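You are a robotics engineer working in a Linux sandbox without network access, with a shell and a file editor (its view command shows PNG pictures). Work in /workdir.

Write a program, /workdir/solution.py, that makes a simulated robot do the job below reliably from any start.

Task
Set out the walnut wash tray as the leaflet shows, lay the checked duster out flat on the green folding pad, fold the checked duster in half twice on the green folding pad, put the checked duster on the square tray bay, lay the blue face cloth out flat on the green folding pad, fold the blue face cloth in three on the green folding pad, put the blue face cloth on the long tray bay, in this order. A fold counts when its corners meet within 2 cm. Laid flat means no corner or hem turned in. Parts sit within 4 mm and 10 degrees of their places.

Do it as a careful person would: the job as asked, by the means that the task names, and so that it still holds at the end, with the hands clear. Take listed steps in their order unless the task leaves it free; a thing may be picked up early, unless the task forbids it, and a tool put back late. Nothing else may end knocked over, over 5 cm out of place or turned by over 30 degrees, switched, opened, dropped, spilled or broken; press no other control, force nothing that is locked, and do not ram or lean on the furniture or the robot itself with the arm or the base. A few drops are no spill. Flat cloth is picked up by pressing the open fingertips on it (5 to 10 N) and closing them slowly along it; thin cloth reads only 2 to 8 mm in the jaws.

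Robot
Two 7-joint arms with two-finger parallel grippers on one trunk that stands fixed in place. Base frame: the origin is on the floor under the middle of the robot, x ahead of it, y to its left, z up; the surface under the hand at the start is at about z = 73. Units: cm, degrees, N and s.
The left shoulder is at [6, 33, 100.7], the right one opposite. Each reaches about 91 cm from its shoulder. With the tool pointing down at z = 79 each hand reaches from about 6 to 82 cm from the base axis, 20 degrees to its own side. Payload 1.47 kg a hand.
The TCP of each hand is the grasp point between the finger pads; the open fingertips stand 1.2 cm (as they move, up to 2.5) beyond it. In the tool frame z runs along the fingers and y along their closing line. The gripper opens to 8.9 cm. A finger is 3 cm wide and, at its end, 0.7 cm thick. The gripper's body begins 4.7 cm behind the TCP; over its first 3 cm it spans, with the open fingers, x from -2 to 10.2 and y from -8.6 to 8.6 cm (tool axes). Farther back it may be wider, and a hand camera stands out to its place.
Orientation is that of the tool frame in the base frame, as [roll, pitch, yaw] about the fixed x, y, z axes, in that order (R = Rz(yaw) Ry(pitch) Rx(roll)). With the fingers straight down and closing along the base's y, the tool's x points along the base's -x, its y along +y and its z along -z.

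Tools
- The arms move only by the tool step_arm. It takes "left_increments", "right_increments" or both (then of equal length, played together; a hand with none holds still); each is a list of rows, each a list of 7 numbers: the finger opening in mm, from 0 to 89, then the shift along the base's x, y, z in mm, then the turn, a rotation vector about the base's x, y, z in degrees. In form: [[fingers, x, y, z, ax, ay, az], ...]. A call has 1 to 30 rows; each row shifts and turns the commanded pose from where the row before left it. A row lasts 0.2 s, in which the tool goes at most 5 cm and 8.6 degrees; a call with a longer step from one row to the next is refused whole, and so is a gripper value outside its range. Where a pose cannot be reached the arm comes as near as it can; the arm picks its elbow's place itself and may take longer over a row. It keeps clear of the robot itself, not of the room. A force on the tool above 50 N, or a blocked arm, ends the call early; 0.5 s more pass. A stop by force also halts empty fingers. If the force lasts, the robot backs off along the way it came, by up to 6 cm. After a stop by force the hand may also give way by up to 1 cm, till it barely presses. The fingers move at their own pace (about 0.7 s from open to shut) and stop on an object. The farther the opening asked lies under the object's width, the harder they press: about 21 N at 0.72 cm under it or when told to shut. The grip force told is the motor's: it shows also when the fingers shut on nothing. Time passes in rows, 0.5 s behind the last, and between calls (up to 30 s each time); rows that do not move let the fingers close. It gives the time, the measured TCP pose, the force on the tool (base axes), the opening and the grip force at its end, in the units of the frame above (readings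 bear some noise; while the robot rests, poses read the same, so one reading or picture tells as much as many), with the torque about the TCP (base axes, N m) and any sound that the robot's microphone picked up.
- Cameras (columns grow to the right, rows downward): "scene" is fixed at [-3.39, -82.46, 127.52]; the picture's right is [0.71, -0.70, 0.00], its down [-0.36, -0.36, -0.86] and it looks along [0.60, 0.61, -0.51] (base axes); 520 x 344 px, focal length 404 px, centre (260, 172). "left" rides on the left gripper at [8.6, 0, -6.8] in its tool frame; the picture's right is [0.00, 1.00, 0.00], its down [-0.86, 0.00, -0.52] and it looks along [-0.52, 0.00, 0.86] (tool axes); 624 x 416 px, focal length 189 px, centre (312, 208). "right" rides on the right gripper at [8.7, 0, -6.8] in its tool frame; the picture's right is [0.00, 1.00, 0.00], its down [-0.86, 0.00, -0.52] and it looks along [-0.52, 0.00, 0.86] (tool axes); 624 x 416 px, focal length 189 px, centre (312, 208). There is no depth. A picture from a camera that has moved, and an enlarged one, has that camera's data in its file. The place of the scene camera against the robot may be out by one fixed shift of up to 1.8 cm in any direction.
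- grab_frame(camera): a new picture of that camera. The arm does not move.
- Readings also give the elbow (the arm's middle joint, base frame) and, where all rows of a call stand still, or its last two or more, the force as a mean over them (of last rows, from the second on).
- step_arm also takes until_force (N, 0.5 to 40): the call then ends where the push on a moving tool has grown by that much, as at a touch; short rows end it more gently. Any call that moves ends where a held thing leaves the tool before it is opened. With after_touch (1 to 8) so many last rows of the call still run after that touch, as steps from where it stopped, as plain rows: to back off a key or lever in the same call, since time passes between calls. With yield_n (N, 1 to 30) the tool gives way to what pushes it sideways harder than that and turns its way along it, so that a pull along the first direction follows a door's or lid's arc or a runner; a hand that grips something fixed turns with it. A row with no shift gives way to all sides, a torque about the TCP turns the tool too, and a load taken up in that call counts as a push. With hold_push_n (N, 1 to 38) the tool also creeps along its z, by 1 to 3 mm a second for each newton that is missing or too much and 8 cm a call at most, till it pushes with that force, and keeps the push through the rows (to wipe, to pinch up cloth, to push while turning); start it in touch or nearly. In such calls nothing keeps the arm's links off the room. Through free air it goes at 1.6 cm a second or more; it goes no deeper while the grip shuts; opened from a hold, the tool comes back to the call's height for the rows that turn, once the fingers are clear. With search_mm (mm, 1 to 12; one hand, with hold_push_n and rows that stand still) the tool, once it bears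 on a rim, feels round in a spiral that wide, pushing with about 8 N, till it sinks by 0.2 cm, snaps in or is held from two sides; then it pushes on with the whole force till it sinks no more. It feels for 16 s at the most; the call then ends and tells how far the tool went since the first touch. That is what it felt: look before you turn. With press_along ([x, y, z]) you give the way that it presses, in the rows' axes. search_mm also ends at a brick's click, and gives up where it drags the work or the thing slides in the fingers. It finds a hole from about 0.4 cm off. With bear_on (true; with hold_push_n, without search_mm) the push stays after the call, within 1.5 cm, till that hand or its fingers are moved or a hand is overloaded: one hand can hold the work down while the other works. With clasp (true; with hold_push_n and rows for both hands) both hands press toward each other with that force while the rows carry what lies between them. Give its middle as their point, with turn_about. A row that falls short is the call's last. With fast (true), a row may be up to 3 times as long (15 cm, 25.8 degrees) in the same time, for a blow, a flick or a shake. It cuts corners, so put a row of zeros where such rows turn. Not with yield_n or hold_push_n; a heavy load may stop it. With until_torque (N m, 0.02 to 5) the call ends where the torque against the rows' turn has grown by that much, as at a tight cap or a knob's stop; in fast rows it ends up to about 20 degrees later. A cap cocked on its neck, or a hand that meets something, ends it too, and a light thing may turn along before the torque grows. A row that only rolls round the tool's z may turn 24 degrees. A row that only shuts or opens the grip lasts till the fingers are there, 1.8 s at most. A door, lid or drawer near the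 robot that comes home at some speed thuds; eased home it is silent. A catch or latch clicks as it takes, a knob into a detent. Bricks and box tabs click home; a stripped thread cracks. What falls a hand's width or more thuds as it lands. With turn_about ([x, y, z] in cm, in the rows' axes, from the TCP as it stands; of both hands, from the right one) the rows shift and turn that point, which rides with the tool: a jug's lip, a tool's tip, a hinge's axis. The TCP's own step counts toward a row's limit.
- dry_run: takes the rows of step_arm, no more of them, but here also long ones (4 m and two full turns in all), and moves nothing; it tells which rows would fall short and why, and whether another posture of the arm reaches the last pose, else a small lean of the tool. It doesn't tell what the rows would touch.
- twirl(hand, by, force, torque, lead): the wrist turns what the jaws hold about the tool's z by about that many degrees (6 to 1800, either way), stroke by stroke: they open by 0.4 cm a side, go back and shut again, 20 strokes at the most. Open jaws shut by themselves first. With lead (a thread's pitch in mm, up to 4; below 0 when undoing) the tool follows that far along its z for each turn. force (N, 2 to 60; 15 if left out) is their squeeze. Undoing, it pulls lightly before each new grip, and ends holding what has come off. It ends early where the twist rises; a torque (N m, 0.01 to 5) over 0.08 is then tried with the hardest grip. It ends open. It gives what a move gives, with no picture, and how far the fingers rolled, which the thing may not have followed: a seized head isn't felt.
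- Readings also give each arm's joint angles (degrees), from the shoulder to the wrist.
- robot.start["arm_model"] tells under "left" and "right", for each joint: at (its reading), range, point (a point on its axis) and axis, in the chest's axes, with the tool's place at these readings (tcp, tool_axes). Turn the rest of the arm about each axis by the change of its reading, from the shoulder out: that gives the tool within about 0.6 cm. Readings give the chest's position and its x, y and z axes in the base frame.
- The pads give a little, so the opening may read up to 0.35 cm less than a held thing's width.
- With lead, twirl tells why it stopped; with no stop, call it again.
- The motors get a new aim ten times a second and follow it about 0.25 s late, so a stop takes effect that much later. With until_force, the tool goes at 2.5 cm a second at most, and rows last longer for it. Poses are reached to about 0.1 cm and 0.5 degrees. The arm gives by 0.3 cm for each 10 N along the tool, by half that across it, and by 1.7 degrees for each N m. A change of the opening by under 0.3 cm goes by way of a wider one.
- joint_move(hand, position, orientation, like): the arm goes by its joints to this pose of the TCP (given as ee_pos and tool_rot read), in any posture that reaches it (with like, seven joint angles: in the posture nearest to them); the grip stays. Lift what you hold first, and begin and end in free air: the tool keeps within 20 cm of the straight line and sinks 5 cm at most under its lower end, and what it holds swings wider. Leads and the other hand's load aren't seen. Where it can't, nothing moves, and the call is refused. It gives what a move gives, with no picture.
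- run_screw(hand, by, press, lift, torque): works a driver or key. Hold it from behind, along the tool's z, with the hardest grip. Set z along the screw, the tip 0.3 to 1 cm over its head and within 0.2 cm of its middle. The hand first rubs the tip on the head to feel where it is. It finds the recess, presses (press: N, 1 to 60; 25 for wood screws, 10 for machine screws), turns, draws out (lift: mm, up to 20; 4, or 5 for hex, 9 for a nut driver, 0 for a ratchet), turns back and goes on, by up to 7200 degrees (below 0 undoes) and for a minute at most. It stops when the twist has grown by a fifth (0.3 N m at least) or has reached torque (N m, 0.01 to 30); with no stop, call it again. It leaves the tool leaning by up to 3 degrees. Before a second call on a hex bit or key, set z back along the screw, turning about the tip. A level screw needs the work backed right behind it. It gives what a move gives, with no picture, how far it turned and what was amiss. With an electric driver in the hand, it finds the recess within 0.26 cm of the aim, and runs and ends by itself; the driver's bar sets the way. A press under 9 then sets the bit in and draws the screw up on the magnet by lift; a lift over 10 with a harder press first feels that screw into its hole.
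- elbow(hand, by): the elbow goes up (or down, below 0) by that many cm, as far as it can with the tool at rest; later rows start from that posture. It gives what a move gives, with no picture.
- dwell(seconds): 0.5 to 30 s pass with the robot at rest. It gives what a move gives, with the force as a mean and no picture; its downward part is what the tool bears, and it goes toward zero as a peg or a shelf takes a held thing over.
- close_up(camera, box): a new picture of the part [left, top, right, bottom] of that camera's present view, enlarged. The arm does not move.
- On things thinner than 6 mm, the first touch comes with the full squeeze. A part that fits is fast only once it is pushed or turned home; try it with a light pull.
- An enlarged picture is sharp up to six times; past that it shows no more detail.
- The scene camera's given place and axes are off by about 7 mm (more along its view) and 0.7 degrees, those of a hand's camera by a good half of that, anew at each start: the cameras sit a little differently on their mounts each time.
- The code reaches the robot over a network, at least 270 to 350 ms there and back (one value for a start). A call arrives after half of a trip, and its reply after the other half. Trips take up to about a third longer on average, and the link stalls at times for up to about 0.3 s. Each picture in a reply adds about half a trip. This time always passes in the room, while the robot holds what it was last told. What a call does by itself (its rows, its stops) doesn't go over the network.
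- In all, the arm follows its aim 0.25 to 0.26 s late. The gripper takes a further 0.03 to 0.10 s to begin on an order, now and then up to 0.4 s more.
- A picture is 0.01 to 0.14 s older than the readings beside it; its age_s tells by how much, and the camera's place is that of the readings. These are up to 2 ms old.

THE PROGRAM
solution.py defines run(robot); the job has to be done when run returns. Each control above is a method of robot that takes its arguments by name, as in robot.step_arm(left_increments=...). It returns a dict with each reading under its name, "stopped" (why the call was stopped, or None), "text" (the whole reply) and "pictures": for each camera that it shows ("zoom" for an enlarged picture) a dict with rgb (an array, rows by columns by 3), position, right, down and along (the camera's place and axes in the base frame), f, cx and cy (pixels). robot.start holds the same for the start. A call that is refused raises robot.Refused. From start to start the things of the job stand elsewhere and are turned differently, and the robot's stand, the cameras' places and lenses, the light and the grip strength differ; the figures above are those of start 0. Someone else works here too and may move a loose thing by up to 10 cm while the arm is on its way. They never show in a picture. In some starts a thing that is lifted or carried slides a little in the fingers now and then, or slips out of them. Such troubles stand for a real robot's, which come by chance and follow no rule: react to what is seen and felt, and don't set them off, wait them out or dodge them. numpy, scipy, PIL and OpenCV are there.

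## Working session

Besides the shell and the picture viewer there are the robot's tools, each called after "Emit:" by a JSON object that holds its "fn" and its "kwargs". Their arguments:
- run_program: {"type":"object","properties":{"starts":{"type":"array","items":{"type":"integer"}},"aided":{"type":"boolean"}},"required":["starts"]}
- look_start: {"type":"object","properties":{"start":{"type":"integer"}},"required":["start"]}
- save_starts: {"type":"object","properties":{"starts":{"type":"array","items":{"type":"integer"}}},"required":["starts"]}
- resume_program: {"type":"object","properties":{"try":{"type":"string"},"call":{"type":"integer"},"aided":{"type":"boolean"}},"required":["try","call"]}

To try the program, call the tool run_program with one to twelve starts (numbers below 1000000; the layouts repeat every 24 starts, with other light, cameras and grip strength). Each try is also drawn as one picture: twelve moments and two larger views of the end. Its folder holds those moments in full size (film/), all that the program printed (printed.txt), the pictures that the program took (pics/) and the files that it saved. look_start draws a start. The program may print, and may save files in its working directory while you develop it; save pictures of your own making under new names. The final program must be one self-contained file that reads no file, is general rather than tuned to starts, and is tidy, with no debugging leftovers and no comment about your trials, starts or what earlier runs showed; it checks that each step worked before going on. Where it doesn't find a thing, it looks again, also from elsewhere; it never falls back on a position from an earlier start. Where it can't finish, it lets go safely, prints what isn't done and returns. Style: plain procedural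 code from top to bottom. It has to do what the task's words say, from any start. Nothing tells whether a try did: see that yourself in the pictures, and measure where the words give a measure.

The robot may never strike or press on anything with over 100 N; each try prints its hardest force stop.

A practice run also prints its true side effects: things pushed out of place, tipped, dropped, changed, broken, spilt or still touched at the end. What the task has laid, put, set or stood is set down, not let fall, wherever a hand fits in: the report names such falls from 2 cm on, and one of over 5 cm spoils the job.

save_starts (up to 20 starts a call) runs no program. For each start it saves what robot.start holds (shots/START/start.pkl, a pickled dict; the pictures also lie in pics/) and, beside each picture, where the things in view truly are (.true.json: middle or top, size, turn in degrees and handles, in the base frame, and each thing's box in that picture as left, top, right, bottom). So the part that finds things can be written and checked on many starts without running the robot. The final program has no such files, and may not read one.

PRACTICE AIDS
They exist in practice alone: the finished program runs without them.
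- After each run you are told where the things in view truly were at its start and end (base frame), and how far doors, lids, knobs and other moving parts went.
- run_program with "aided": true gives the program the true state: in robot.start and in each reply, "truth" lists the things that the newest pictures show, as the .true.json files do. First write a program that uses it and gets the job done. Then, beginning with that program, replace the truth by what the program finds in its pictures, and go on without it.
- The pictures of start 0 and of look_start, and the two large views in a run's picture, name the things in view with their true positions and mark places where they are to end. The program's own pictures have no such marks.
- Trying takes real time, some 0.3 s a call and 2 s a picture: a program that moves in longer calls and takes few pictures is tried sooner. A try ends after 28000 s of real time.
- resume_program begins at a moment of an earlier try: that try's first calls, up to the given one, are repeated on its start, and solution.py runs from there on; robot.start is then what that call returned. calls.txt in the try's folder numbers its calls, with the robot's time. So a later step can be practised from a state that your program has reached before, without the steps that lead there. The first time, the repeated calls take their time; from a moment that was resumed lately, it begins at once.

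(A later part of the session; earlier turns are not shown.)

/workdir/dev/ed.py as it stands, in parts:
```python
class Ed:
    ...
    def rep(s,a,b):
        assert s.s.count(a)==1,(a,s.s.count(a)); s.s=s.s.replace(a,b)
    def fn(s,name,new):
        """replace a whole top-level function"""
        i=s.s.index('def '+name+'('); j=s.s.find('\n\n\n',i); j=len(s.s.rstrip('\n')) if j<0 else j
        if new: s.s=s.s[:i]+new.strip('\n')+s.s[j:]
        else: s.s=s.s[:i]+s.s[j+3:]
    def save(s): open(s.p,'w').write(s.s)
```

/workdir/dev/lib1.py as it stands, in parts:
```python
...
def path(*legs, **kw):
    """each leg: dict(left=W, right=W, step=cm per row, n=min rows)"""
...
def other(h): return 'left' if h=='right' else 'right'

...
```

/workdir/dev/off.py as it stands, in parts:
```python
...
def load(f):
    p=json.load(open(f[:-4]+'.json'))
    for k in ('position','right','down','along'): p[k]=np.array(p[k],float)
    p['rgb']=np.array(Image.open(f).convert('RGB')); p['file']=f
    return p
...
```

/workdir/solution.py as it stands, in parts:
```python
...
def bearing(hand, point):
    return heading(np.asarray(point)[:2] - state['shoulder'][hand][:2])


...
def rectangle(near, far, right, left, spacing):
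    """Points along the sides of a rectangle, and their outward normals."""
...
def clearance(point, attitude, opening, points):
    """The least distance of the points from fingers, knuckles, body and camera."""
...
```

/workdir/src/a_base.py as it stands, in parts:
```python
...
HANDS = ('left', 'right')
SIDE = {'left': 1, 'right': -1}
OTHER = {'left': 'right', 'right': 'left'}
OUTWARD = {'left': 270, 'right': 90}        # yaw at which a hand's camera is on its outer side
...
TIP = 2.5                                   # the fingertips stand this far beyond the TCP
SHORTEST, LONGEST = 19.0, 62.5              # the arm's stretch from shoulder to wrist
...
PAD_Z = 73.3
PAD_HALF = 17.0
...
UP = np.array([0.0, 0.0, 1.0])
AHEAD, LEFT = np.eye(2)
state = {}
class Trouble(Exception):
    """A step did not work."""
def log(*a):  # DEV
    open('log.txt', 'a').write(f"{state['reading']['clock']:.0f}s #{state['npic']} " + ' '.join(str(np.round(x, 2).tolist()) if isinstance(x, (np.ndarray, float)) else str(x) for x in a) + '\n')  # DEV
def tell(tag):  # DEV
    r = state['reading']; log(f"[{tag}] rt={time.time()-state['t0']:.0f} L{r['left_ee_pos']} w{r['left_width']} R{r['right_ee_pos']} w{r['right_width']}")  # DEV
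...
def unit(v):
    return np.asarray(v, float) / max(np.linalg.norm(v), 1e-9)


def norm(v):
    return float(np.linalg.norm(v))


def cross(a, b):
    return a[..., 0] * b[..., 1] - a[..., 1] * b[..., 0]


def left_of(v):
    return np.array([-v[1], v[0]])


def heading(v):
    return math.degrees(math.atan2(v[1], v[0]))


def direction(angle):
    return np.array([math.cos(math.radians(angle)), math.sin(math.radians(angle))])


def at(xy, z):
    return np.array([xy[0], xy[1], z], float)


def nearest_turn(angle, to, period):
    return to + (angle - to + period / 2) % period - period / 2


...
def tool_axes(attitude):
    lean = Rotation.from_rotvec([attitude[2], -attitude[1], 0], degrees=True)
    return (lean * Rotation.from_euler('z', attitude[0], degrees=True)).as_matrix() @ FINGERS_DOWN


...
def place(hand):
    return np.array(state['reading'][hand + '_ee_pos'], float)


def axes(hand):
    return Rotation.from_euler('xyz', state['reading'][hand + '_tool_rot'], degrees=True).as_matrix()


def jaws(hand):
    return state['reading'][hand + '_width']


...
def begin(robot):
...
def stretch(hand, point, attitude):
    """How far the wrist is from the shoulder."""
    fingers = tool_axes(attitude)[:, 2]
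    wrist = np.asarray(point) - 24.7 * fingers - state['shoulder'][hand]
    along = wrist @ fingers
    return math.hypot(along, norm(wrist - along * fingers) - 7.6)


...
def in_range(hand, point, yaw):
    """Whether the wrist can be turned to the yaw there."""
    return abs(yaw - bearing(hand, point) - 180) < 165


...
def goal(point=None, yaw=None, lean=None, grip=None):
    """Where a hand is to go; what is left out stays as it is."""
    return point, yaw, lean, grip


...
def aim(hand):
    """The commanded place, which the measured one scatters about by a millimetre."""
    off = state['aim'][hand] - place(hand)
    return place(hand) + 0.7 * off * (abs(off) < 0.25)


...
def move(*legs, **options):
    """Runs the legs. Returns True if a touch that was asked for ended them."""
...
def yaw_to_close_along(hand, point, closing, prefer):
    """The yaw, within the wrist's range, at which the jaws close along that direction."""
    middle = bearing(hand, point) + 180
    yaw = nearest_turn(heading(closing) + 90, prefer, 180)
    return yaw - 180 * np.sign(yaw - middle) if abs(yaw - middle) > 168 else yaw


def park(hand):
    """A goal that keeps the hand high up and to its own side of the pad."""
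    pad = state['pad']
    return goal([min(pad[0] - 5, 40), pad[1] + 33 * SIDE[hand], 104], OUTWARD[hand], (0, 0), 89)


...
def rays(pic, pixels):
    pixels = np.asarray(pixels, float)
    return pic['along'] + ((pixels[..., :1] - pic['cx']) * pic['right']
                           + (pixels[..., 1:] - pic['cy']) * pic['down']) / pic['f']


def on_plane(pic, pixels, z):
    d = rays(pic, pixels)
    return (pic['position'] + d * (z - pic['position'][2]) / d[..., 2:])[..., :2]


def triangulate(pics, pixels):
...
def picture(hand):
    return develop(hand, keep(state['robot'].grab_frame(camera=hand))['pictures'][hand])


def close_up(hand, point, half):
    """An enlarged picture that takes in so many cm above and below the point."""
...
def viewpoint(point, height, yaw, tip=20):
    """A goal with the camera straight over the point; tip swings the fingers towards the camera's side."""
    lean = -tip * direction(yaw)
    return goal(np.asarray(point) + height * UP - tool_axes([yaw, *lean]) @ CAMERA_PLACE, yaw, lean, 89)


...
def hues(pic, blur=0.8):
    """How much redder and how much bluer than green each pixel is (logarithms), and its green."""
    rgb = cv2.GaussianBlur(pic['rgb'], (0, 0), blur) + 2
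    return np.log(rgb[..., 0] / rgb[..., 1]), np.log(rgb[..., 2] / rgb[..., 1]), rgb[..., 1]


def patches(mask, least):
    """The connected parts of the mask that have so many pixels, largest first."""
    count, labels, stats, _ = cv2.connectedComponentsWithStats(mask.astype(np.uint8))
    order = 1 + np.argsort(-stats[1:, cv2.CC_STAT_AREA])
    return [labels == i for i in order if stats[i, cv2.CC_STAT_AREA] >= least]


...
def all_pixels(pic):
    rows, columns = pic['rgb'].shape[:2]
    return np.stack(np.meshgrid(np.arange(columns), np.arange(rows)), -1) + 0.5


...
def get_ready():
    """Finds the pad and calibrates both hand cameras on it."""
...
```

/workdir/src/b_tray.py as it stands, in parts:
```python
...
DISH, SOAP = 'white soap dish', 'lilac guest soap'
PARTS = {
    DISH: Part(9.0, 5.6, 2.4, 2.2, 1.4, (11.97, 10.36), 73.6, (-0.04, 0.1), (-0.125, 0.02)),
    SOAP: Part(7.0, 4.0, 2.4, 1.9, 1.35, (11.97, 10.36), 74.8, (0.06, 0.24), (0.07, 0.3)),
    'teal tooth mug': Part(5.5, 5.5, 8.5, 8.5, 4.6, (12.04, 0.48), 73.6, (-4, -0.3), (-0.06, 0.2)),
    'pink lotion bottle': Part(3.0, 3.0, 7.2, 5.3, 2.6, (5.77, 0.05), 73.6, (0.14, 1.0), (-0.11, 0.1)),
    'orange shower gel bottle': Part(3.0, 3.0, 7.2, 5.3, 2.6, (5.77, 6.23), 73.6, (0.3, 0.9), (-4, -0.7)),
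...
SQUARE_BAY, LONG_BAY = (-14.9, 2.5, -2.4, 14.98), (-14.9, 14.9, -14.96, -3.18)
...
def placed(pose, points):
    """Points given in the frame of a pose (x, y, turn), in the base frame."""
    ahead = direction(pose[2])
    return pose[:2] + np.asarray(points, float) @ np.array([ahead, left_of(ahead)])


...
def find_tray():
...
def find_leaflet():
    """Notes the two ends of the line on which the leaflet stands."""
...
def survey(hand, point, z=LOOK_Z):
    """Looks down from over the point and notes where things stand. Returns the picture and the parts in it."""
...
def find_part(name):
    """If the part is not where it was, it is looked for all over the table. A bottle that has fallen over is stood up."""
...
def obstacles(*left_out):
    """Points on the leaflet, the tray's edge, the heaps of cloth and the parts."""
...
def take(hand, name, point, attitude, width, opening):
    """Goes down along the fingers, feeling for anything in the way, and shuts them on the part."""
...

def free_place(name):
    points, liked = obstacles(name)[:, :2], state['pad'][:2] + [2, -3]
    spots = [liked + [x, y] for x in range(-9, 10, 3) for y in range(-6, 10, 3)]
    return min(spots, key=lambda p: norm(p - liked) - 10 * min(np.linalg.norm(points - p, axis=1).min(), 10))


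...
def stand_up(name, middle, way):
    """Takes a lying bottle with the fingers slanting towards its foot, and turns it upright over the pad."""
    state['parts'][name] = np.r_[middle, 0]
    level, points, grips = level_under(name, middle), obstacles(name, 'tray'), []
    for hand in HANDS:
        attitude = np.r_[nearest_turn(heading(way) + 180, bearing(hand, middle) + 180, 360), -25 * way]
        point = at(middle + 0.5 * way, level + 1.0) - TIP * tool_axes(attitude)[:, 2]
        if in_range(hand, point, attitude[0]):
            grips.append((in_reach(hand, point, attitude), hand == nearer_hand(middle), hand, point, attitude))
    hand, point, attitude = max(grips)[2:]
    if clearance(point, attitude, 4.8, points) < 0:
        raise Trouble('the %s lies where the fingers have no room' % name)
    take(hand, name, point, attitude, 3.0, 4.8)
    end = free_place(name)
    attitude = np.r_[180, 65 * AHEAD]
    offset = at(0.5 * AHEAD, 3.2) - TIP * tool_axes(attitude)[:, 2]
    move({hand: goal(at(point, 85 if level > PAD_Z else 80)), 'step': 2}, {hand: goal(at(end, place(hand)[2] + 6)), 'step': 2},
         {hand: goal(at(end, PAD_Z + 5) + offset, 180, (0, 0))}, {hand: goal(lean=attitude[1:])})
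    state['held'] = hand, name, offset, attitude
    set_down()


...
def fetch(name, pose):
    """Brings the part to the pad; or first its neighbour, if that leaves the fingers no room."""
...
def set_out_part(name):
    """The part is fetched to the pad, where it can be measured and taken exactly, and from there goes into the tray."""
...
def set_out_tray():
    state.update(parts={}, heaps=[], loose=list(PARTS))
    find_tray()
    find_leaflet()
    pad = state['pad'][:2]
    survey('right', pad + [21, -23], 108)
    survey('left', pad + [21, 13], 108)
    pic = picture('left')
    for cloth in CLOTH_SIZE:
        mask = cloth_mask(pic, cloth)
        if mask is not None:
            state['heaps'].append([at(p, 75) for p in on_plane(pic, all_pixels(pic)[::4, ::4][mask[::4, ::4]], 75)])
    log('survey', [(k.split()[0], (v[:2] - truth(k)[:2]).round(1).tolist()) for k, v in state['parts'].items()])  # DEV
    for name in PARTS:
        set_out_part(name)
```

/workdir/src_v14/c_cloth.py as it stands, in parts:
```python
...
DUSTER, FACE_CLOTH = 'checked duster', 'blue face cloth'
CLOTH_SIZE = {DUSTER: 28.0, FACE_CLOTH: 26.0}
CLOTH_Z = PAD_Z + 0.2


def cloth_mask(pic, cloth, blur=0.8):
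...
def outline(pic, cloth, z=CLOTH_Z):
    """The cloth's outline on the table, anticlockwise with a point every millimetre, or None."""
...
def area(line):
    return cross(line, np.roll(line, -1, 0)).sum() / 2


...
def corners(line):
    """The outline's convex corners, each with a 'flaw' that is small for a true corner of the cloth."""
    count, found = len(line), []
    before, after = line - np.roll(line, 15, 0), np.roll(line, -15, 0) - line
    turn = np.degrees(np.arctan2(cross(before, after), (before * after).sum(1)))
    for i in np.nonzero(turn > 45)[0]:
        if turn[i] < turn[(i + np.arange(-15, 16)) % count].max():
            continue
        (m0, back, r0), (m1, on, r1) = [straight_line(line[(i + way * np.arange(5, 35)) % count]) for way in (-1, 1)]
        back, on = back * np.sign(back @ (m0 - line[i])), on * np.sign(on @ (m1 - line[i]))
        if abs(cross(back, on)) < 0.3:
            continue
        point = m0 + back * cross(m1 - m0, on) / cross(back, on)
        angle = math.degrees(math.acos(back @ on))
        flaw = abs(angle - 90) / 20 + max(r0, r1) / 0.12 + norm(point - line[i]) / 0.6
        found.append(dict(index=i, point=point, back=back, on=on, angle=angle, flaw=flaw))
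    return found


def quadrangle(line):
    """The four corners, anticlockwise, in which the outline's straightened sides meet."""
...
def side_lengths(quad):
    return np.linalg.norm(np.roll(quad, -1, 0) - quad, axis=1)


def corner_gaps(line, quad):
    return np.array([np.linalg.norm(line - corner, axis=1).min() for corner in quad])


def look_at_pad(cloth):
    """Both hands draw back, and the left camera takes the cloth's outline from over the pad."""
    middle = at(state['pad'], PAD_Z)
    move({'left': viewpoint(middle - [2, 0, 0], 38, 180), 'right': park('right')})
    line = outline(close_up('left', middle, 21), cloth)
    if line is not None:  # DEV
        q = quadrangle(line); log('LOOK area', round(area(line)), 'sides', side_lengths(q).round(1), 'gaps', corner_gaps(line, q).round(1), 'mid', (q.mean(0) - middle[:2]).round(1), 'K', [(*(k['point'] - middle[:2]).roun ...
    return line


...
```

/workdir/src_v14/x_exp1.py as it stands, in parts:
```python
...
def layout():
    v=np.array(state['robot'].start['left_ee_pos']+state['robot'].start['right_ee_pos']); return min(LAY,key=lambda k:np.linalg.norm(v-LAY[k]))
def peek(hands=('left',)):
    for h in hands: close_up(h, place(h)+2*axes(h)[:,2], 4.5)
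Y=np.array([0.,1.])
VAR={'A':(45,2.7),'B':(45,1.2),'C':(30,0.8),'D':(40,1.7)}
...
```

```bash
cd /workdir; python3 - <<'E'
import sys; sys.path.insert(0,'dev')
from ed import Ed
b=Ed('b_tray.py')
b.rep("""def free_place(name):
    points, liked = obstacles(name)[:, :2], state['pad'][:2] + [2, -3]""","""def free_place(name, ahead=2):
    points, liked = obstacles(name)[:, :2], state['pad'][:2] + [ahead, -3]""")
b.rep("""    end = free_place(name)
    attitude = np.r_[180""","""    end = free_place(name, 8)
    attitude = np.r_[180""")
b.save()
c=Ed('c_cloth.py')
i=c.s.index('def look_at_pad(')
c.s=c.s[:i]
c.fn('cloth_mask','''
def cloth_mask(pic, cloth, where=True):
    red, blue, green = hues(pic)
    if cloth == DUSTER:
        mask = (red > 0.12) & (blue > 0.02 - 0.25 * red) & (red > blue)
    else:
        mask = (blue > 0.1) & (red < -0.1) & (red > -0.4 - 2 * blue)
    mask &= (pic['rgb'].max(2) > 35) & where
    found = patches(cv2.morphologyEx(mask.astype(np.uint8), cv2.MORPH_CLOSE, np.ones((5, 5), np.uint8)), 150)
    return found[0] if found else None
''')
c.rep("""    mask = cloth_mask(pic, cloth)
    if mask is None:
        return None
    line = gauss""","""    ground = on_plane(pic, all_pixels(pic), z) - state['pad'][:2]
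    mask = cloth_mask(pic, cloth, (abs(ground[..., 0] - 3) < 28) & (abs(ground[..., 1]) < 60))
    if mask is None:
        return None
    line = gauss""")
c.rep("turn > 45","turn > 40")
c.s+='''def hems(quad):
    """Each side's two ends and its outward normal."""
    return [(np.array([first, last]), -left_of(unit(last - first))) for first, last in zip(quad, np.roll(quad, -1, 0))]


def hem_facing(quad, way):
    return max(hems(quad), key=lambda hem: hem[1] @ way)


def depth_in(line, point):
    return cv2.pointPolygonTest(line.astype(np.float32), (float(point[0]), float(point[1])), True)


def work_place():
    return np.array([max(state['pad'][0], 42), state['pad'][1]])


def look_at(cloth, point, z=CLOTH_Z, half=21):
    """Both hands draw back, and the cloth's outline is taken from over the point."""
    hand = 'left' if point[1] > state['pad'][1] - 15 else 'right'
    move({hand: viewpoint(at(point - 2 * AHEAD, PAD_Z), 15 + 1.1 * half, 180), OTHER[hand]: park(OTHER[hand])})
    line = outline(close_up(hand, at(point, PAD_Z), half), cloth, z)
    if line is not None:  # DEV
        q = quadrangle(line); p = state['pad'][:2]; log('LOOK area', round(area(line)), 'sides', side_lengths(q).round(1), 'gaps', corner_gaps(line, q).round(1), 'mid', (q.mean(0) - p).round(1), 'K', [(*(k['point'] - p).round().astype(int).tolist(), round(k['angle']), round(float(k['flaw']), 1)) for k in corners(line)])  # DEV
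        t = state['truth'].get(cloth)  # DEV
        if t: log('TRUE', (np.array(t['corners']) - at(p, PAD_Z)).round(1), 'top', round(t['top_z'] - PAD_Z, 1))  # DEV
    return line


def find_cloth(cloth, shift=(0, 0)):
    """The cloth's outline from straight above. It is looked for first at the shift from the pad, then all over the table."""
    for shift in (shift, (2, 26), (16, 30), (0, 0), (-4, -32), (18, 0), (4, 48)):
        point = state['pad'][:2] + shift
        for _ in range(3):
            line = look_at(cloth, point)
            if line is None or area(line) < 40:
                break
            if abs(line - point).max() < 19:
                return line
            point = (line.min(0) + line.max(0)) / 2
        else:
            return line
    raise Trouble('the %s was not found' % cloth)


# ---------------------------------------------------------------- handling cloth

def holds_cloth(*hands):
    return all(jaws(hand) > 0.07 for hand in hands)


def tips(hand, point, height, yaw, lean=(0, 0)):
    """A goal with the fingertips so high over the point. If the reach needs it, the hand leans across its closing line."""
    for extra in sorted(range(-50, 51, 2), key=abs) + [0]:
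        attitude = np.r_[yaw, lean + extra * direction(yaw)]
        frame = tool_axes(attitude)
        tcp = at(point, PAD_Z + height + 1.5 * abs(frame[2, 0])) - TIP * frame[:, 2]
        if stretch(hand, tcp, attitude) < LONGEST:
            break
    return goal(tcp, yaw, attitude[1:])


def with_grip(goals, grip):
    return {hand: (*rest, grip) for hand, (*rest, _) in goals.items()}


def shifted(shift, hands=HANDS):
    return {hand: goal(aim(hand) + shift) for hand in hands}


def pinch(pose, opening, force=7):
    """Presses the open fingertips on the cloth and closes them along it. pose(height) gives the hands' goals."""
    still = {hand: goal() for hand in pose(7)}
    move(with_grip(pose(7), opening), pose(0.7))
    move({**still, 'rows': 3}, {**with_grip(still, 0), 'rows': 5, 'ease': True}, {'rows': 1}, hold_push_n=force)
    tell('pinched')  # DEV


def abreast(middle, height, span, angle=90, lean=(0, 0), splay=0):
    """Goals for both hands side by side, the left hand at that angle from the right one."""
    way = direction(angle)
    return {h: tips(h, middle + SIDE[h] * span / 2 * way, height, OUTWARD[h] + angle - 90 + state['flip'][h],
                    np.asarray(lean) - SIDE[h] * splay * way) for h in HANDS}


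def stand_abreast(ends, prefer=90):
    """The middle, span and angle for a hand at each end. A hand whose wrist is short of range is flipped."""
    middle, span, angle = np.mean(ends, 0), norm(ends[1] - ends[0]), nearest_turn(heading(ends[1] - ends[0]), prefer, 180)
    state['flip'] = {h: -180 * SIDE[h] * (not in_range(h, middle + SIDE[h] * span / 2 * direction(angle), OUTWARD[h] + angle - 90))
                     for h in HANDS}
    return middle, span, angle


def draw_down(pose, end, ahead, hang, drag=3):
    """Legs that lay hanging cloth down by drawing it along. pose(place, height) gives the hands' goals."""
    return [pose(end - (hang + drag + 2) * ahead, hang + 4), {**pose(end - (hang + drag) * ahead, hang + 0.5), 'step': 2.5},
            {**pose(end - 2 * ahead, 2.5), 'step': 3}]


def let_go(hands, ahead, opening=45):
    """Opens the jaws while the hands go on a little, so that the rear fingers leave the cloth in place, and lifts them."""
    move({**with_grip(shifted(at(ahead * opening / 30, 0), hands), opening), 'rows': 5, 'ease': True},
         shifted(at(ahead * opening / 30, 9), hands))


def shake(hands):
    move(*[shifted(at(shift * AHEAD, 0), hands) for shift in (2.2, -2.2, 2.2, -2.2, 0)], {'rows': 5})


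def put_down_anyhow():
    """Lowers whatever cloth the hands hold onto the pad and lets go."""
    holders = [h for h in HANDS if state['grip'][h] < 5 and holds_cloth(h)]
    free = [h for h in HANDS if h not in holders]
    if free:
        move({**{h: goal(grip=89 if place(h)[2] > 82 else 30) for h in free}, 'rows': 3},
             {h: goal(at(place(h), max(place(h)[2], 90))) for h in free}, {h: park(h) for h in free})
    if holders:
        middle, span = work_place(), 20 * (len(holders) - 1)
        move({h: goal(at(place(h), max(place(h)[2], 104))) for h in holders},
             *[{h: tips(h, middle + [x, SIDE[h] * span / 2], height, OUTWARD[h]) for h in holders} for x, height in ((-10, 28), (8, 3))])
        let_go(holders, AHEAD, 60)


# ---------------------------------------------------------------- laying cloth out flat

def hanging_place():
    return np.array([min(state['pad'][0] - 3, 42), state['pad'][1], 122.0])


def inward(hand, lean):
    return 0, -SIDE[hand] * lean


def pick_up_heap(line):
    """A hand takes the heap near its outermost lobe and holds it up over the pad. Returns that hand."""
    pad, hand = state['pad'][:2], 'left' if line[:, 1].mean() > state['pad'][1] - 15 else 'right'
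    reach = np.linalg.norm(line - line.mean(0), axis=1) - 100 * (line[:, 0] < max(pad[0] - PAD_HALF, 27))
    lobe = line[np.argmax(reach)]
    way = unit(line[np.linalg.norm(line - lobe, axis=1) < 6].mean(0) - lobe)
    spot = lobe + 4 * way
    yaw = yaw_to_close_along(hand, spot, left_of(way), 180 + 45 * SIDE[hand])
    pinch(lambda height: {hand: tips(hand, spot, height, yaw)}, 60)
    move({hand: goal(at(spot, 104))}, {hand: goal(hanging_place(), OUTWARD[hand], inward(hand, 35))})
    return hand


def lowest_pixel(pic, cloth):
    mask = cloth_mask(pic, cloth)
    if mask is None:
        raise Trouble('the hanging cloth is not seen')
    pixels = all_pixels(pic)[mask]
    ray = rays(pic, pixels)
    slope = ray[:, 2] / np.abs(ray[:, 1])
    return pixels[slope < slope.min() + 1.5 / pic['f']].mean(0)


def take_lowest_point(hand, cloth, deeper):
    """The hand takes the lowest point of the cloth that hangs from the other. Returns the hanging length."""
    side, top = SIDE[hand], place(OTHER[hand])
    attitude = OUTWARD[hand], inward(hand, 70)
    move({hand: goal([top[0], top[1] + 22 * side, 98], *attitude, 89)})
    pic = picture(hand)
    ray = rays(pic, lowest_pixel(pic, cloth))
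    height = max(pic['position'][2] + ray[2] * (top[1] - pic['position'][1]) / ray[1] + 5.5, 91)
    pics = []
    for shift in (-7, 7):
        move({hand: goal([top[0] + shift, top[1] + 15 * side, height])})
        pics.append(picture(hand))
    tip = triangulate(pics, [lowest_pixel(pic, cloth) for pic in pics])
    log('tip', tip, 'len', norm(tip - top))  # DEV
    if norm((tip - top)[:2]) > 16 or not 12 < top[2] - tip[2] < 42:
        raise Trouble('the lowest point of the cloth is not clear')
    fingers = axes(hand)[:, 2]
    spot = tip + (0.7 + 0.6 * deeper) * UP + (deeper - 0.5) * fingers
    move({hand: goal(spot - 8 * fingers, grip=80)}, {hand: goal(spot), 'step': 3}, {hand: goal(grip=0), 'rows': 5})
    tell('took')  # DEV
    return norm(tip - top)


def hand_over(hand):
    """The hand that holds the low end goes up, while the other comes down and lets go."""
    giver, start, top = OTHER[hand], place(hand), hanging_place()
    span, legs = 0.85 * norm(start - place(giver)), []
    for part, angle in ((0.5, 55), (1, 110)):
        point = start + (top - start) * part
        apart = span * np.array([0, SIDE[giver] * math.sin(math.radians(angle)), math.cos(math.radians(angle))])
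        legs.append({hand: goal(point, lean=inward(hand, 70 - 35 * part)), 'step': 4,
                     giver: goal(point + apart, lean=inward(giver, 35))})
    move(*legs)
    move({giver: goal(grip=70), 'rows': 3}, {giver: goal(place(giver) + [0, 6 * SIDE[giver], 2])})
    shake([hand])


def take_opposite_corners(cloth, holder):
    """The hands take the lowest point in turn, until the cloth hangs at the length of its diagonal."""
    hand, taken, missed = OTHER[holder], 0, 0
    while missed < 3:
        if not holds_cloth(OTHER[hand]):
            raise Trouble('the cloth is not in the jaws')
        length = take_lowest_point(hand, cloth, 1.5 * missed)
        if not holds_cloth(hand):
            missed += 1
            move({hand: goal(grip=89), 'rows': 3}, {hand: goal(place(hand) + [0, 9 * SIDE[hand], 2])})
            continue
        taken, missed = taken + 1, 0
        if (taken > 1 and length > 1.05 * CLOTH_SIZE[cloth]) or taken == 4:
            return
        hand_over(hand)
        hand = OTHER[hand]
    raise Trouble('no corner was caught')


def take_apex(cloth, span):
    """Lays the cloth as a triangle from its diagonal, and the right hand goes over to the apex. Returns the taut span."""
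    pad, size = state['pad'][:2], CLOTH_SIZE[cloth]
    end = np.array([max(pad[0] - 12, 33), pad[1]])
    move(*draw_down(lambda xy, height: abreast(xy, height, span, splay=20), end, -AHEAD, 0.6 * size, 4),
         {**abreast(end, 0.5, span, splay=20), 'step': 2})
    move({'right': goal(grip=40), 'rows': 3}, {'right': goal(place('right') + [0, -3, 8])})
    for inset, opening in ((2.0, 45), (2.8, 55), (3.5, 60)):
        move({'right': viewpoint(at(pad + [1, -6], PAD_Z), 32, OUTWARD['right'], 15)})
        line = outline(close_up('right', at(pad + [1, 0], PAD_Z), 20), cloth)
        found = [] if line is None else corners(line)
        log('apex', [(*(k['point'] - pad).round().astype(int).tolist(), round(k['angle']), round(float(k['flaw']), 1), round(norm(k['point'] - place('left')[:2]))) for k in found])  # DEV
        found = [k for k in found if norm(k['point'] - place('left')[:2]) > 0.6 * size]
        if not found or not holds_cloth('left'):
            raise Trouble('no corner shows')
        apex = max(found, key=lambda k: k['point'][0] - 2 * k['flaw'])
        spot = line[apex['index']] + inset * (apex['on'] + apex['back'])
        yaw = yaw_to_close_along('right', spot, apex['back'], 90)
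        pinch(lambda height: {'right': tips('right', spot, height, yaw)}, opening)
        move(shifted(at(unit(place('left')[:2] - spot), 3), ['right']))
        if jaws('right') > 0.12:
            break
        let_go(['right'], 0 * AHEAD)
    else:
        raise Trouble('the corner was not caught')
    span = norm(place('left') - place('right'))
    move(shifted(10 * UP), abreast(work_place(), size + 6, span))
    if not holds_cloth(*HANDS):
        raise Trouble('a corner slipped')
    move({**{h: goal(place(h) + [0, 4 * SIDE[h], 0]) for h in HANDS}, 'rows': 13}, until_force=2.5)
    tell('taut')  # DEV
    return norm(place('left') - place('right')) - 0.7


def lay_from_hem(cloth, span, ahead):
    """Lays out the cloth that hangs from two neighbouring corners."""
    hang = CLOTH_SIZE[cloth] - 3.4
    end = work_place() + ahead * (hang - CLOTH_SIZE[cloth] / 2 + 1)
    move(abreast(work_place(), hang + 7, span))
    shake(HANDS)
    if not holds_cloth(*HANDS):
        raise Trouble('a corner slipped')
    move(*draw_down(lambda xy, height: abreast(xy, height, span), end, ahead, hang), {**abreast(end, 0.4, span), 'step': 1})
    let_go(HANDS, ahead)
    return ahead


def lay_from_heap(cloth, line):
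    """Finds two neighbouring corners of the heap and lays the cloth out from them. Returns the direction of laying."""
    state['flip'] = {hand: 0 for hand in HANDS}
    take_opposite_corners(cloth, pick_up_heap(line))
    low = min(HANDS, key=lambda h: place(h)[2])
    span, middle = norm(place('left') - place('right')), at(state['pad'][:2] + [4, 0], 105)
    apart = span * np.array([0, 0.33 * SIDE[low], -0.3])
    move({low: goal(middle + apart, lean=inward(low, 50)), OTHER[low]: goal(middle - apart, lean=inward(OTHER[low], 30))})
    span = take_apex(cloth, span - 2)
    if span > 1.05 * CLOTH_SIZE[cloth]:
        span = take_apex(cloth, span)
    return lay_from_hem(cloth, span, AHEAD)


def best_hem(cloth, line, trailing):
    """The ends and the outward normal of the straight edge that looks most like a whole hem, or None."""
    size, best = CLOTH_SIZE[cloth], None
    for first, last in itertools.permutations(corners(line), 2):
        ends = np.array([first['point'], last['point']])
        length, way = norm(ends[1] - ends[0]), unit(ends[1] - ends[0])
        between = np.roll(line, -first['index'], 0)[:(last['index'] - first['index']) % len(line)]
        bow = np.abs(cross(between - ends[0], way)).max()
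        flaw = min(first['flaw'], 4) + min(last['flaw'], 4) + bow + 0.6 * abs(length - size) + 1.5 * left_of(way) @ trailing
        if 0.65 * size < length < 1.08 * size and bow < 2.5 and min(first['flaw'], last['flaw']) < 3 and (best is None or flaw < best[0]):
            best = flaw, ends, -left_of(way)
    log('hem', best and (round(float(best[0]), 1), (best[1] - state['pad'][:2]).round().tolist()))  # DEV
    return best and best[1:]


def lay_again(cloth, line, ends, normal):
    """Takes the cloth up by the ends of a hem and lays it out again. Returns the direction of laying."""
    way = unit(ends[1] - ends[0])
    spots = [next((end + sign * way * inset for inset in np.arange(1.8, 6, 0.3)
                   if depth_in(line, end + sign * way * inset - 3.6 * normal) > 1.2), end + sign * way * 6) - 1.2 * normal
             for end, sign in zip(ends, (1, -1))]
    middle, span, angle = stand_abreast(spots, 90 - 20 * np.sign(np.mean(ends, 0)[1]))
    pinch(lambda height: abreast(middle, height, span, angle), 45)
    move(abreast(middle - 2 * normal, 4, span, angle))
    if not holds_cloth(*HANDS):
        let_go(HANDS, normal)
        raise Trouble('the hem was not caught')
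    move(abreast(middle - 8 * normal, CLOTH_SIZE[cloth], span, angle))
    return lay_from_hem(cloth, span, AHEAD * np.sign(direction(angle - 90) @ normal))


def smooth(line, way, inset, by):
    """Presses the fingertips on the two corners of the hem that faces that way, and draws them outward."""
    ends, normal = hem_facing(quadrangle(line), way)
    along = unit(ends[1] - ends[0])
    spots = [end + 2.2 * sign * along for end, sign in zip(ends, (1, -1))]
    spots = [next((spot - back * normal for back in np.arange(-1, 4, 0.1) if depth_in(line, spot - back * normal) > inset), spot) for spot in spots]
    middle, span, angle = stand_abreast(spots)
    move(with_grip(abreast(middle, 7, span, angle), 0), abreast(middle, 0.7, span, angle))
    move({**shifted(0), 'rows': 3}, {**shifted(at(by * normal, 0)), 'step': 0.6}, hold_push_n=5)
    peek()  # DEV
    move(shifted(8 * UP))


def fits(line, length, width, slack):
    """Whether the outline is a rectangle of that size, with whole corners."""
    quad = quadrangle(line)
    sides = np.sort(side_lengths(quad))
    return abs(sides - [width, width, length, length]).max() < slack and corner_gaps(line, quad).max() < 0.7 * slack


def lay_flat(cloth, line):
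    """Works on the cloth until its outline is the whole square, on the pad. Returns the outline."""
    size, ahead, before, smoothed = CLOTH_SIZE[cloth], None, 0, 0
    for _ in range(24):
        if fits(line, size, size, 1.0) and abs(line - state['pad'][:2]).max() < PAD_HALF + 0.3:
            return line
        if state['reading']['clock'] > state.get('limit', 1e9): return line  # DEV
        covered = area(line) / size ** 2
        try:
            if ahead is not None and smoothed < 2 and covered > 0.8 and fits(line, size - 1.5, size - 1.5, 2.6):
                log('SMOOTH', (smoothed + state.get('variant', 0)) % 2)  # DEV
                if (smoothed + state.get('variant', 0)) % 2:
                    smooth(line, ahead, 0.8, 3)
                else:
                    smooth(line, -ahead, 1.9, 3.5)
                smoothed += 1
            else:
                hem = covered > max(0.53, min(before + 0.03, 0.8)) and best_hem(cloth, line, 0 * AHEAD if ahead is None else -ahead)
                before, smoothed, ahead = covered if hem else 0, 0, None
                log('RELAY' if hem else 'HEAP')  # DEV
                ahead = lay_again(cloth, line, *hem) if hem else lay_from_heap(cloth, line)
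        except Trouble as trouble:
            log('TROUBLE', trouble)  # DEV
            put_down_anyhow()
        line = find_cloth(cloth)
    raise Trouble('the %s would not lie flat' % cloth)


# ---------------------------------------------------------------- folding, and into the tray

def fold_line(line, ahead, share):
    """The ends of the line across the cloth that lies at this share of its length in that direction."""
    quad = quadrangle(line)
    rear, front = hem_facing(quad, -ahead)[0], hem_facing(quad, ahead)[0][::-1]
    return rear + (front - rear) * share


def drawn_in(ends, by):
    way = unit(ends[1] - ends[0])
    return ends + [by * way, -by * way]


def lift_by_line(ends, inset, hang, prefer=90, splay=0, opening=40):
    """Both hands pinch the cloth near the ends of the line and lift it. Returns their middle, span and angle."""
    middle, span, angle = stand_abreast(drawn_in(ends, inset), prefer)
    pinch(lambda height: abreast(middle, height, span, angle, splay=splay), opening)
    move({**abreast(middle, hang, span, angle, splay=splay), 'step': 2})
    peek()  # DEV
    if not holds_cloth(*HANDS):
        raise Trouble('the fold was not caught')
    return middle, span, angle


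def lay_crease(pose, end, ahead):
    """Tips the held crease forward onto the cloth's level and slides the fingers off it. pose(place, height, lean) gives the goals."""
    move({**pose(end, 1.05, -45 * ahead), 'step': 1})
    peek()  # DEV
    move({**with_grip(shifted(0), 22), 'rows': 4, 'ease': True}, {**shifted(at(3 * ahead, 3)), 'step': 1.5}, shifted(at(3 * ahead, 9)))


def inward_fold():
    """The direction of a cloth's first fold, towards the robot's middle, and the hands' angle for it."""
    return (LEFT, 0) if state['pad'][1] < 0 else (-LEFT, 180)


def fold_in_half(cloth, line):
    """The cloth is lifted by its middle line, so that the halves hang together, and laid down along the pad."""
    (ahead, angle), hang = inward_fold(), CLOTH_SIZE[cloth] / 2 - 2
    span = lift_by_line(fold_line(line, ahead, 0.5), 1.8, hang + 2, angle)[1]
    end = work_place() + ahead * np.clip(1 - work_place() @ ahead, -3, 11)

    def pose(point, height, lean=(0, 0)):
        return abreast(point, height, span, angle, lean)

    move(*draw_down(pose, end, ahead, hang))
    lay_crease(pose, end, ahead)


def fold_in_half_again(cloth, line):
    hang = CLOTH_SIZE[cloth] / 2 - 2
    middle, span, _ = lift_by_line(fold_line(line, -AHEAD, 0.5), 2.0, hang + 2, splay=SPLAY)
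    end = np.array([state['pad'][0] + 2, np.clip(middle[1], state['pad'][1] - 8, state['pad'][1] + 8)])

    def pose(point, height, lean=(0, 0)):
        return abreast(point, height, span, 90, lean, SPLAY)

    move(*draw_down(pose, end, -AHEAD, hang))
    lay_crease(pose, end, -AHEAD)


def fold_in_three(cloth, line):
    """The cloth is lifted a third of the way along and that crease is laid on the far hem: three layers in one move."""
    (ahead, angle), third = inward_fold(), CLOTH_SIZE[cloth] / 3
    middle, span, angle = lift_by_line(fold_line(line, ahead, 1 / 3), 1.8, third, angle)
    far = fold_line(line, ahead, 1).mean(0)
    ahead = unit(far - middle)
    end = far - state.get('short', 3.0) * ahead

    def pose(point, height, lean=(0, 0)):
        return abreast(point, height, span, angle, lean)

    move({**pose(middle + (third - 1) * ahead, third - 1), 'step': 2}, {**pose(end - ahead, 3, -15 * ahead), 'step': 2})
    lay_crease(pose, end, ahead)


def bay_middle(bay):
    return placed(state['tray'], [(bay[0] + bay[1]) / 2, (bay[2] + bay[3]) / 2])


def put_in_square_bay(cloth, line):
    """Both hands take the duster by its last crease and lay it into the bay, drawing it towards the robot."""
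    ends, normal = hem_facing(quadrangle(line), -AHEAD)
    hang, ahead = CLOTH_SIZE[cloth] / 2 - 3.4, -direction(state['tray'][2])
    middle, span, angle = stand_abreast(drawn_in(ends, 2.0) - 1.2 * normal)
    pinch(lambda height: abreast(middle, height, span, angle, splay=SPLAY), 45)
    move({**abreast(middle - 2 * normal, 4, span, angle, splay=SPLAY), 'step': 1.5},
         {**abreast(middle - 8 * normal, hang + 6, span, angle, splay=SPLAY), 'step': 2})
    peek()  # DEV
    if not holds_cloth(*HANDS):
        raise Trouble('the %s was not caught' % cloth)
    end = bay_middle(SQUARE_BAY) + ahead * (hang - CLOTH_SIZE[cloth] / 4 + 0.8)

    def pose(point, height):
        return abreast(point, height + 0.3, span, 90 + state['tray'][2], splay=SPLAY)

    move({**pose(end - (hang + 2) * ahead, hang + 6), 'step': 2.5}, {'rows': 3},
         {**pose(end - (hang + 1) * ahead, hang + 0.5), 'step': 1.5}, {**pose(end - 2 * ahead, 2.5), 'step': 2}, {**pose(end, 0.4), 'step': 1})
    peek()  # DEV
    let_go(HANDS, ahead, 30)


def put_in_long_bay(cloth, line):
    """The right hand takes the strip by its far end and lays it along the bay."""
    ends, normal = hem_facing(quadrangle(line), AHEAD)
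    hang, ahead, spot = CLOTH_SIZE[cloth] - 3.4, direction(state['tray'][2]), ends.mean(0) - 1.2 * normal
    move({'left': park('left')})

    def pose(point, height, way=ahead):
        return {'right': tips('right', point, height, 90 + heading(way))}

    pinch(lambda height: pose(spot, height, normal), 45)
    move({**pose(spot - 2 * normal, 4, normal), 'step': 1.5}, {**pose(spot - 18 * normal, hang + 1, normal), 'step': 2.5},
         {**pose(spot - 22 * normal, hang + 8), 'step': 2.5})
    peek(['right'])  # DEV
    if not holds_cloth('right'):
        raise Trouble('the %s was not caught' % cloth)
    end = bay_middle(LONG_BAY) + ahead * (hang - CLOTH_SIZE[cloth] / 2 + 0.5)
    move({**pose(end - (hang + 2) * ahead, hang + 8), 'step': 2.5}, {'rows': 8},
         {**pose(end - (hang + 1.5) * ahead, hang + 0.8), 'step': 1.5}, {**pose(end - 2 * ahead, 2.8), 'step': 2}, {**pose(end, 0.7), 'step': 1})
    peek(['right'])  # DEV
    let_go(['right'], ahead, 30)
'''
c.rep("CLOTH_Z = PAD_Z + 0.2\n","CLOTH_Z = PAD_Z + 0.2\nSPLAY = 14      # hands that work close together lean apart by this much\n")
c.save()
s=open('src/x_exp1.py').read()
head=s[:s.index('Y=np.array')]
open('src/x_exp2.py','w').write(head+'''
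def tip_over(name):
    """test only: lays a bottle down on the pad"""
    fetch(name, find_part(name)[1]); pose=find_part(name)[1]
    take('right',name,at(pose,PAD_Z+4.0+2.5*0.707)-at(2.5*.707*LEFT,0),np.r_[270,45*LEFT],3.0,4.8); state.pop('held')
    p=place('right'); move({'right':goal(p+5*UP)},{'right':goal(p+[0,8,5],lean=-45*LEFT)},{'right':goal(p+[0,8,5],yaw=150+60*(layout()%3),lean=45*direction(150+60*(layout()%3)+180))},{'right':goal(p+[0,8,-1.8])})
    move({'right':goal(grip=50),'rows':3},{'right':goal(place('right')+10*UP)})
def run(robot):
    begin(robot)
    n=layout(); cloth=DUSTER if n%2==0 else FACE_CLOTH; size=CLOTH_SIZE[cloth]
    try:
        get_ready(); tell('ready')
        if n in (2,23):
            set_out_tray()
        elif n in (21,22):
            for k in list(PARTS)[:3]: PARTS.pop(k) if k!=DISH else None
            state.update(parts={}, heaps=[], loose=list(PARTS)); find_tray(); find_leaflet(); pad=state['pad'][:2]
            survey('right', pad + [21, -23], 108); survey('left', pad + [21, 13], 108)
            for k in list(PARTS)[1:]: tip_over(k); set_out_part(k)
        else:
            find_tray(); state['variant']=n//2%2; state['limit']=430
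            line=lay_flat(cloth,find_cloth(cloth,(2,26)))
            if area(line)>0.85*size**2:
                log('FOLD')
                if cloth==DUSTER:
                    fold_in_half(cloth,line); line=find_cloth(cloth)
                    fold_in_half_again(cloth,line); line=find_cloth(cloth)
                    put_in_square_bay(cloth,line); look_at(cloth,bay_middle(SQUARE_BAY),74.2,13)
                else:
                    fold_in_three(cloth,line); line=find_cloth(cloth)
                    put_in_long_bay(cloth,line); look_at(cloth,bay_middle(LONG_BAY),74.2,17)
    except Exception as e:
        import traceback; log(traceback.format_exc()[-500:])
    tell('end'); pickle.dump(state['replies'],open('log.pkl','wb'))
''')
E
cat src/a_base.py src/b_tray.py src/c_cloth.py src/x_exp2.py > solution.py; python3 -c "import solution"; python3 -m pyflakes solution.py 2>&1 | head; cat dev/r12.py | head -40
```

```text
python3.13: No module named pyflakes
import sys; sys.path.insert(0,'/workdir/dev')
from tray import *
from lay import things
np.set_printoptions(precision=2,suppress=True,linewidth=170)
s.log=lambda *a: 0
def files(run): return sorted(glob.glob(run+'/pics/*.png'),key=lambda f:(int(os.path.basename(f).split('_')[0]),f))
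def setup(run,n):
    """gains and mounts of both cameras, from the run's calibration pictures"""
    F=files(run); P=np.r_[things(n%24)['green folding pad']['top'][:2],0]; out={}
    for h in ('left','right'):
        fs=[f for f in F[3:12] if f.endswith(h+'.png')]; fs=fs[-3:] if h=='left' else fs[:3]
        pics=[load(f) for f in fs]
        grid = np.array([s.at(P[:2] + [x, y], 73.3) for x in range(-10, 11, 2) for y in range(-10, 11, 2)])
        gain = s.PAD_COLOUR / [np.nanmedian(s.sample(pics[0], pics[0]['rgb'][..., k].astype(np.float32), grid)) for k in range(3)]
        m,pd=s.fit_mount([dict(p,rgb=(p['rgb']*gain).astype(np.float32)) for p in pics],P); out[h]=gain,m,pd
    s.state.update(pad=out['right'][2],tray=out['right'][2]*[1,1,0]+[0,-36,0]); return F,out
```

```bash
cd /workdir; cat > dev/mock.py <<'E'
import sys,pickle,numpy as np,os,traceback
sys.path.insert(0,'/workdir'); os.chdir('/tmp')
import solution as s
from scipy.spatial.transform import Rotation as R
s.log=lambda *a:0; s.tell=lambda *a:0; s.peek=lambda *a:0
class Robot:
    class Refused(Exception): pass
    def __init__(r):
        r.start=pickle.load(open('/workdir/shots/0/start.pkl','rb')); r.r={k:v for k,v in r.start.items() if k not in('pictures','truth')}; r.notes={}; r.t=0
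    def note(r,k,v,worst=max):
        key=(r.tag,k); r.notes[key]=worst(r.notes.get(key,v),v)
    def step_arm(r,left_increments=None,right_increments=None,**o):
        rows={'left':left_increments,'right':right_increments}; n=len(left_increments or right_increments); assert 0<n<=30
        r.r=dict(r.r)
        for i in range(n):
            F={}
            for h in s.HANDS:
                if rows[h]:
                    w=np.array(rows[h][i]); assert np.isfinite(w).all() and np.linalg.norm(w[1:4])<=50 and np.linalg.norm(w[4:])<=8.6
                    r.r[h+'_ee_pos']=(np.array(r.r[h+'_ee_pos'])+w[1:4]/10).tolist()
                    r.r[h+'_tool_rot']=(R.from_rotvec(w[4:],degrees=True)*R.from_euler('xyz',r.r[h+'_tool_rot'],degrees=True)).as_euler('xyz',degrees=True).tolist()
                    r.r[h+'_width']=max(w[0]/10,0.2)
                M=R.from_euler('xyz',r.r[h+'_tool_rot'],degrees=True).as_matrix(); p=np.array(r.r[h+'_ee_pos']); F[h]=p,M
                f=M[:,2]; lean=s.unit(f[:2])*np.degrees(np.arccos(min(1,-f[2]))); T=R.from_rotvec([-lean[1],lean[0],0],degrees=True).as_matrix()@M@s.FINGERS_DOWN
                att=np.r_[s.nearest_turn(s.heading(T[:,0]),s.state['attitude'][h][0],360),lean]
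                st=s.stretch(h,p,att)
                if st>63.2: r.note(h[0]+'far',round(st,1))
                if st<18.3: r.note(h[0]+'near',round(st,1),min)
                d=abs(s.nearest_turn(att[0]-s.bearing(h,p)-180,0,360))
                if d>170: r.note(h[0]+'wrist',round(d))
                if r.pts is not None:
                    c=s.clearance(p,att,r.r[h+'_width'],r.pts)
                    if c<1.0: r.note(h[0]+'clear',round(c,1),min)
                low=min((p+M@[x,y,z])[2] for x,y,z in ((11,2.5,-6.6),(11,-2.5,-6.6),(-6,2,-8.3),(-6,-2,-8.3),(0,6.5,-3.7),(0,-6.5,-3.7)))
                if low<75.5: r.note(h[0]+'low',round(low,1),min)
                if abs(lean).max()>20 and p[2]<80: r.note(h[0]+'lean',round(np.linalg.norm(lean)))
                F[h]=p,M,att
            pl,Ml,_=F['left']; G=np.array([pl+Ml@[x,y,z] for x,y,z in [(x,y,z) for x in(-6,0,11) for y in(-2,2) for z in(-8.3,-12)]+[(x,y,z) for x in(-3.3,3.3) for y in(-5.3,0,5.3) for z in (-4.7,-12,-20)]])
            c=s.clearance(F['right'][0],F['right'][2],r.r['right_width'],G)
            if c<4: r.note('hands',round(c,1),min)
        r.t+=0.2*n+0.9
        return dict(r.r,text='ok',stopped=None,pictures={})
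def rect(c,a,b,turn=0):
    return s.placed(np.r_[c,turn],s.rectangle(-a/2,a/2,-b/2,b/2,0.1)[0])
for P in ((50.5,-11.5),(45.5,-6.5),(40.5,-1.5),(50.5,-1.5),(40.5,8.5),(45.5,3.5)):
    r=Robot(); r.tag='start'; r.pts=None; s.begin(r); P=np.array(P); S=s.state
    S.update(pad=np.r_[P,0],tray=np.r_[P+[0,-36],0],heaps=[],leaflet=np.array([P+[31,-25],P+[31,20]]),flip={'left':0,'right':0})
    S['parts']={k:np.r_[P+[0,-36]+v.place,90] for k,v in s.PARTS.items()}
    s.move({h:s.park(h) for h in s.HANDS}); r.notes={}; r.pts=s.obstacles('tray'); W=s.work_place(); D,B=s.DUSTER,s.FACE_CLOTH
    s.close_up=lambda *a:None; s.picture=lambda h:None
    def low(h,c,d):
        top=s.place(s.OTHER[h]); s.move({h:s.goal(top+[0,8*s.SIDE[h],-33],s.OUTWARD[h],s.inward(h,70),0)}); return 36
    s.take_lowest_point=low
    def do(tag,f,*a):
        s.move({'left':s.viewpoint(s.at(P-[2,0],73.3),38,180),'right':s.park('right')}) if r.pts is not None else 0
        r.tag=tag; t=r.t
        try: f(*a)
        except Exception: print(tag,traceback.format_exc()[-400:])
        r.tag='look'; s.move({h:s.goal(s.at(s.place(h),max(s.place(h)[2],84))) for h in s.HANDS})
    e=np.array([max(P[0]-12,33),P[1]]); tri=np.array([e+[0,-18],e+[18,0],e+[0,18]])
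    s.outline=lambda *a: np.vstack([np.linspace(p,q,int(10*s.norm(q-p)),endpoint=False) for p,q in zip(tri,np.roll(tri,-1,0))])
    do('heap',s.lay_from_heap,D,rect(P+[-8,26],14,15,20))
    for k in range(4):
        L=rect(W,27,27,8); do('relay%d'%k,s.lay_again,D,L,*s.hems(s.quadrangle(L))[k])
    print(P,s.best_hem(D,L,s.AHEAD)[1].round(1),s.fits(L,27,27,1))
    for k in (1,-1): do('smooth%d'%k,s.smooth,rect(W,26,28),k*s.AHEAD,1.9,3.5)
    do('F1',s.fold_in_half,D,rect(W,28,28,3)); a=s.inward_fold()[0]; y=(W+a*np.clip(1-W@a,-3,11)-5*a)
    do('F2',s.fold_in_half_again,D,rect(y,28,14))
    do('sq',s.put_in_square_bay,D,rect([P[0]+7,y[1]],14,14))
    do('Z',s.fold_in_three,B,rect(W,26,26,3))
    do('long',s.put_in_long_bay,B,rect(W+8.7*a,26,9))
    do('anyhow',s.put_down_anyhow)
    T={}
    for (t,k),v in r.notes.items(): T.setdefault(t,[]).append(f'{k}={v}')
    for t,v in T.items(): print('  ',t,*v)
E
python3 dev/mock.py
```

```text
[ 50.5 -11.5] [1.  0.1] True
   heap rlean=20
   relay1 hands=-0.5
   relay3 hands=-0.2
   F1 hands=2.0 llean=45 rlean=45 llow=74.1 rlow=74.1
   F2 hands=2.7 llean=47 rlean=47 llow=74.3 rlow=74.3
   look hands=2.7
   sq hands=3.6 llean=22
   Z hands=0.3 llean=45 rlean=45 llow=74.1 rlow=74.1
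[45.5 -6.5] [1.  0.1] True
   heap rlean=20
   relay1 hands=-0.5
   relay3 hands=0.7
   F1 llean=45 rlean=45 llow=74.1 rlow=74.1
   look hands=2.7
   F2 hands=2.7 llean=47 rlean=47 llow=74.3 rlow=74.3
   sq hands=3.6
   Z hands=3.0 llean=45 rlean=45 llow=74.1 rlow=74.1
[40.5 -1.5] [1.  0.1] True
   heap rlean=20
   relay1 hands=-0.5
   relay3 hands=0.7
   F1 llean=45 rlean=45 llow=74.1 rlow=74.1
   look hands=2.3
   F2 hands=2.3 llean=47 rlean=47 llow=74.3 rlow=74.3
   sq hands=3.6
   Z hands=2.9 llean=45 rlean=45 llow=74.1 rlow=74.1
[50.5 -1.5] [1.  0.1] True
   heap rlean=20
   relay1 hands=-0.5
   relay3 hands=0.7
   F1 hands=2.8 llean=45 rlean=45 llow=74.1 rlow=74.1
   F2 hands=2.7 llean=47 rlean=47 llow=74.3 rlow=74.3
   look hands=2.7
   sq hands=3.6
   Z hands=3.4 llean=45 rlean=45 llow=74.1 rlow=74.1
[40.5  8.5] [1.  0.1] True
   heap rlean=20
   relay1 hands=-0.5
   relay3 hands=0.7
   F1 llean=45 rlean=45 llow=74.1 rlow=74.1 rclear=0.7
   F2 hands=2.2 rclear=0.6 llean=47 rlean=47 llow=74.3 rlow=74.3
   look hands=2.2
   sq hands=3.2 rclear=0.9
   Z hands=2.9 llean=45 rlean=45 llow=74.1 rlow=74.1 rclear=0.8
[45.5  3.5] [1.  0.1] True
   heap rlean=20
   relay1 hands=-0.5
   relay3 hands=0.7
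   F1 llean=45 rlean=45 llow=74.1 rlow=74.1
   F2 hands=2.7 llean=47 rlean=47 llow=74.3 rlow=74.3
   look hands=2.7
   sq hands=3.6
   Z hands=2.8 llean=45 rlean=45 llow=74.1 rlow=74.1 rclear=0.8
```

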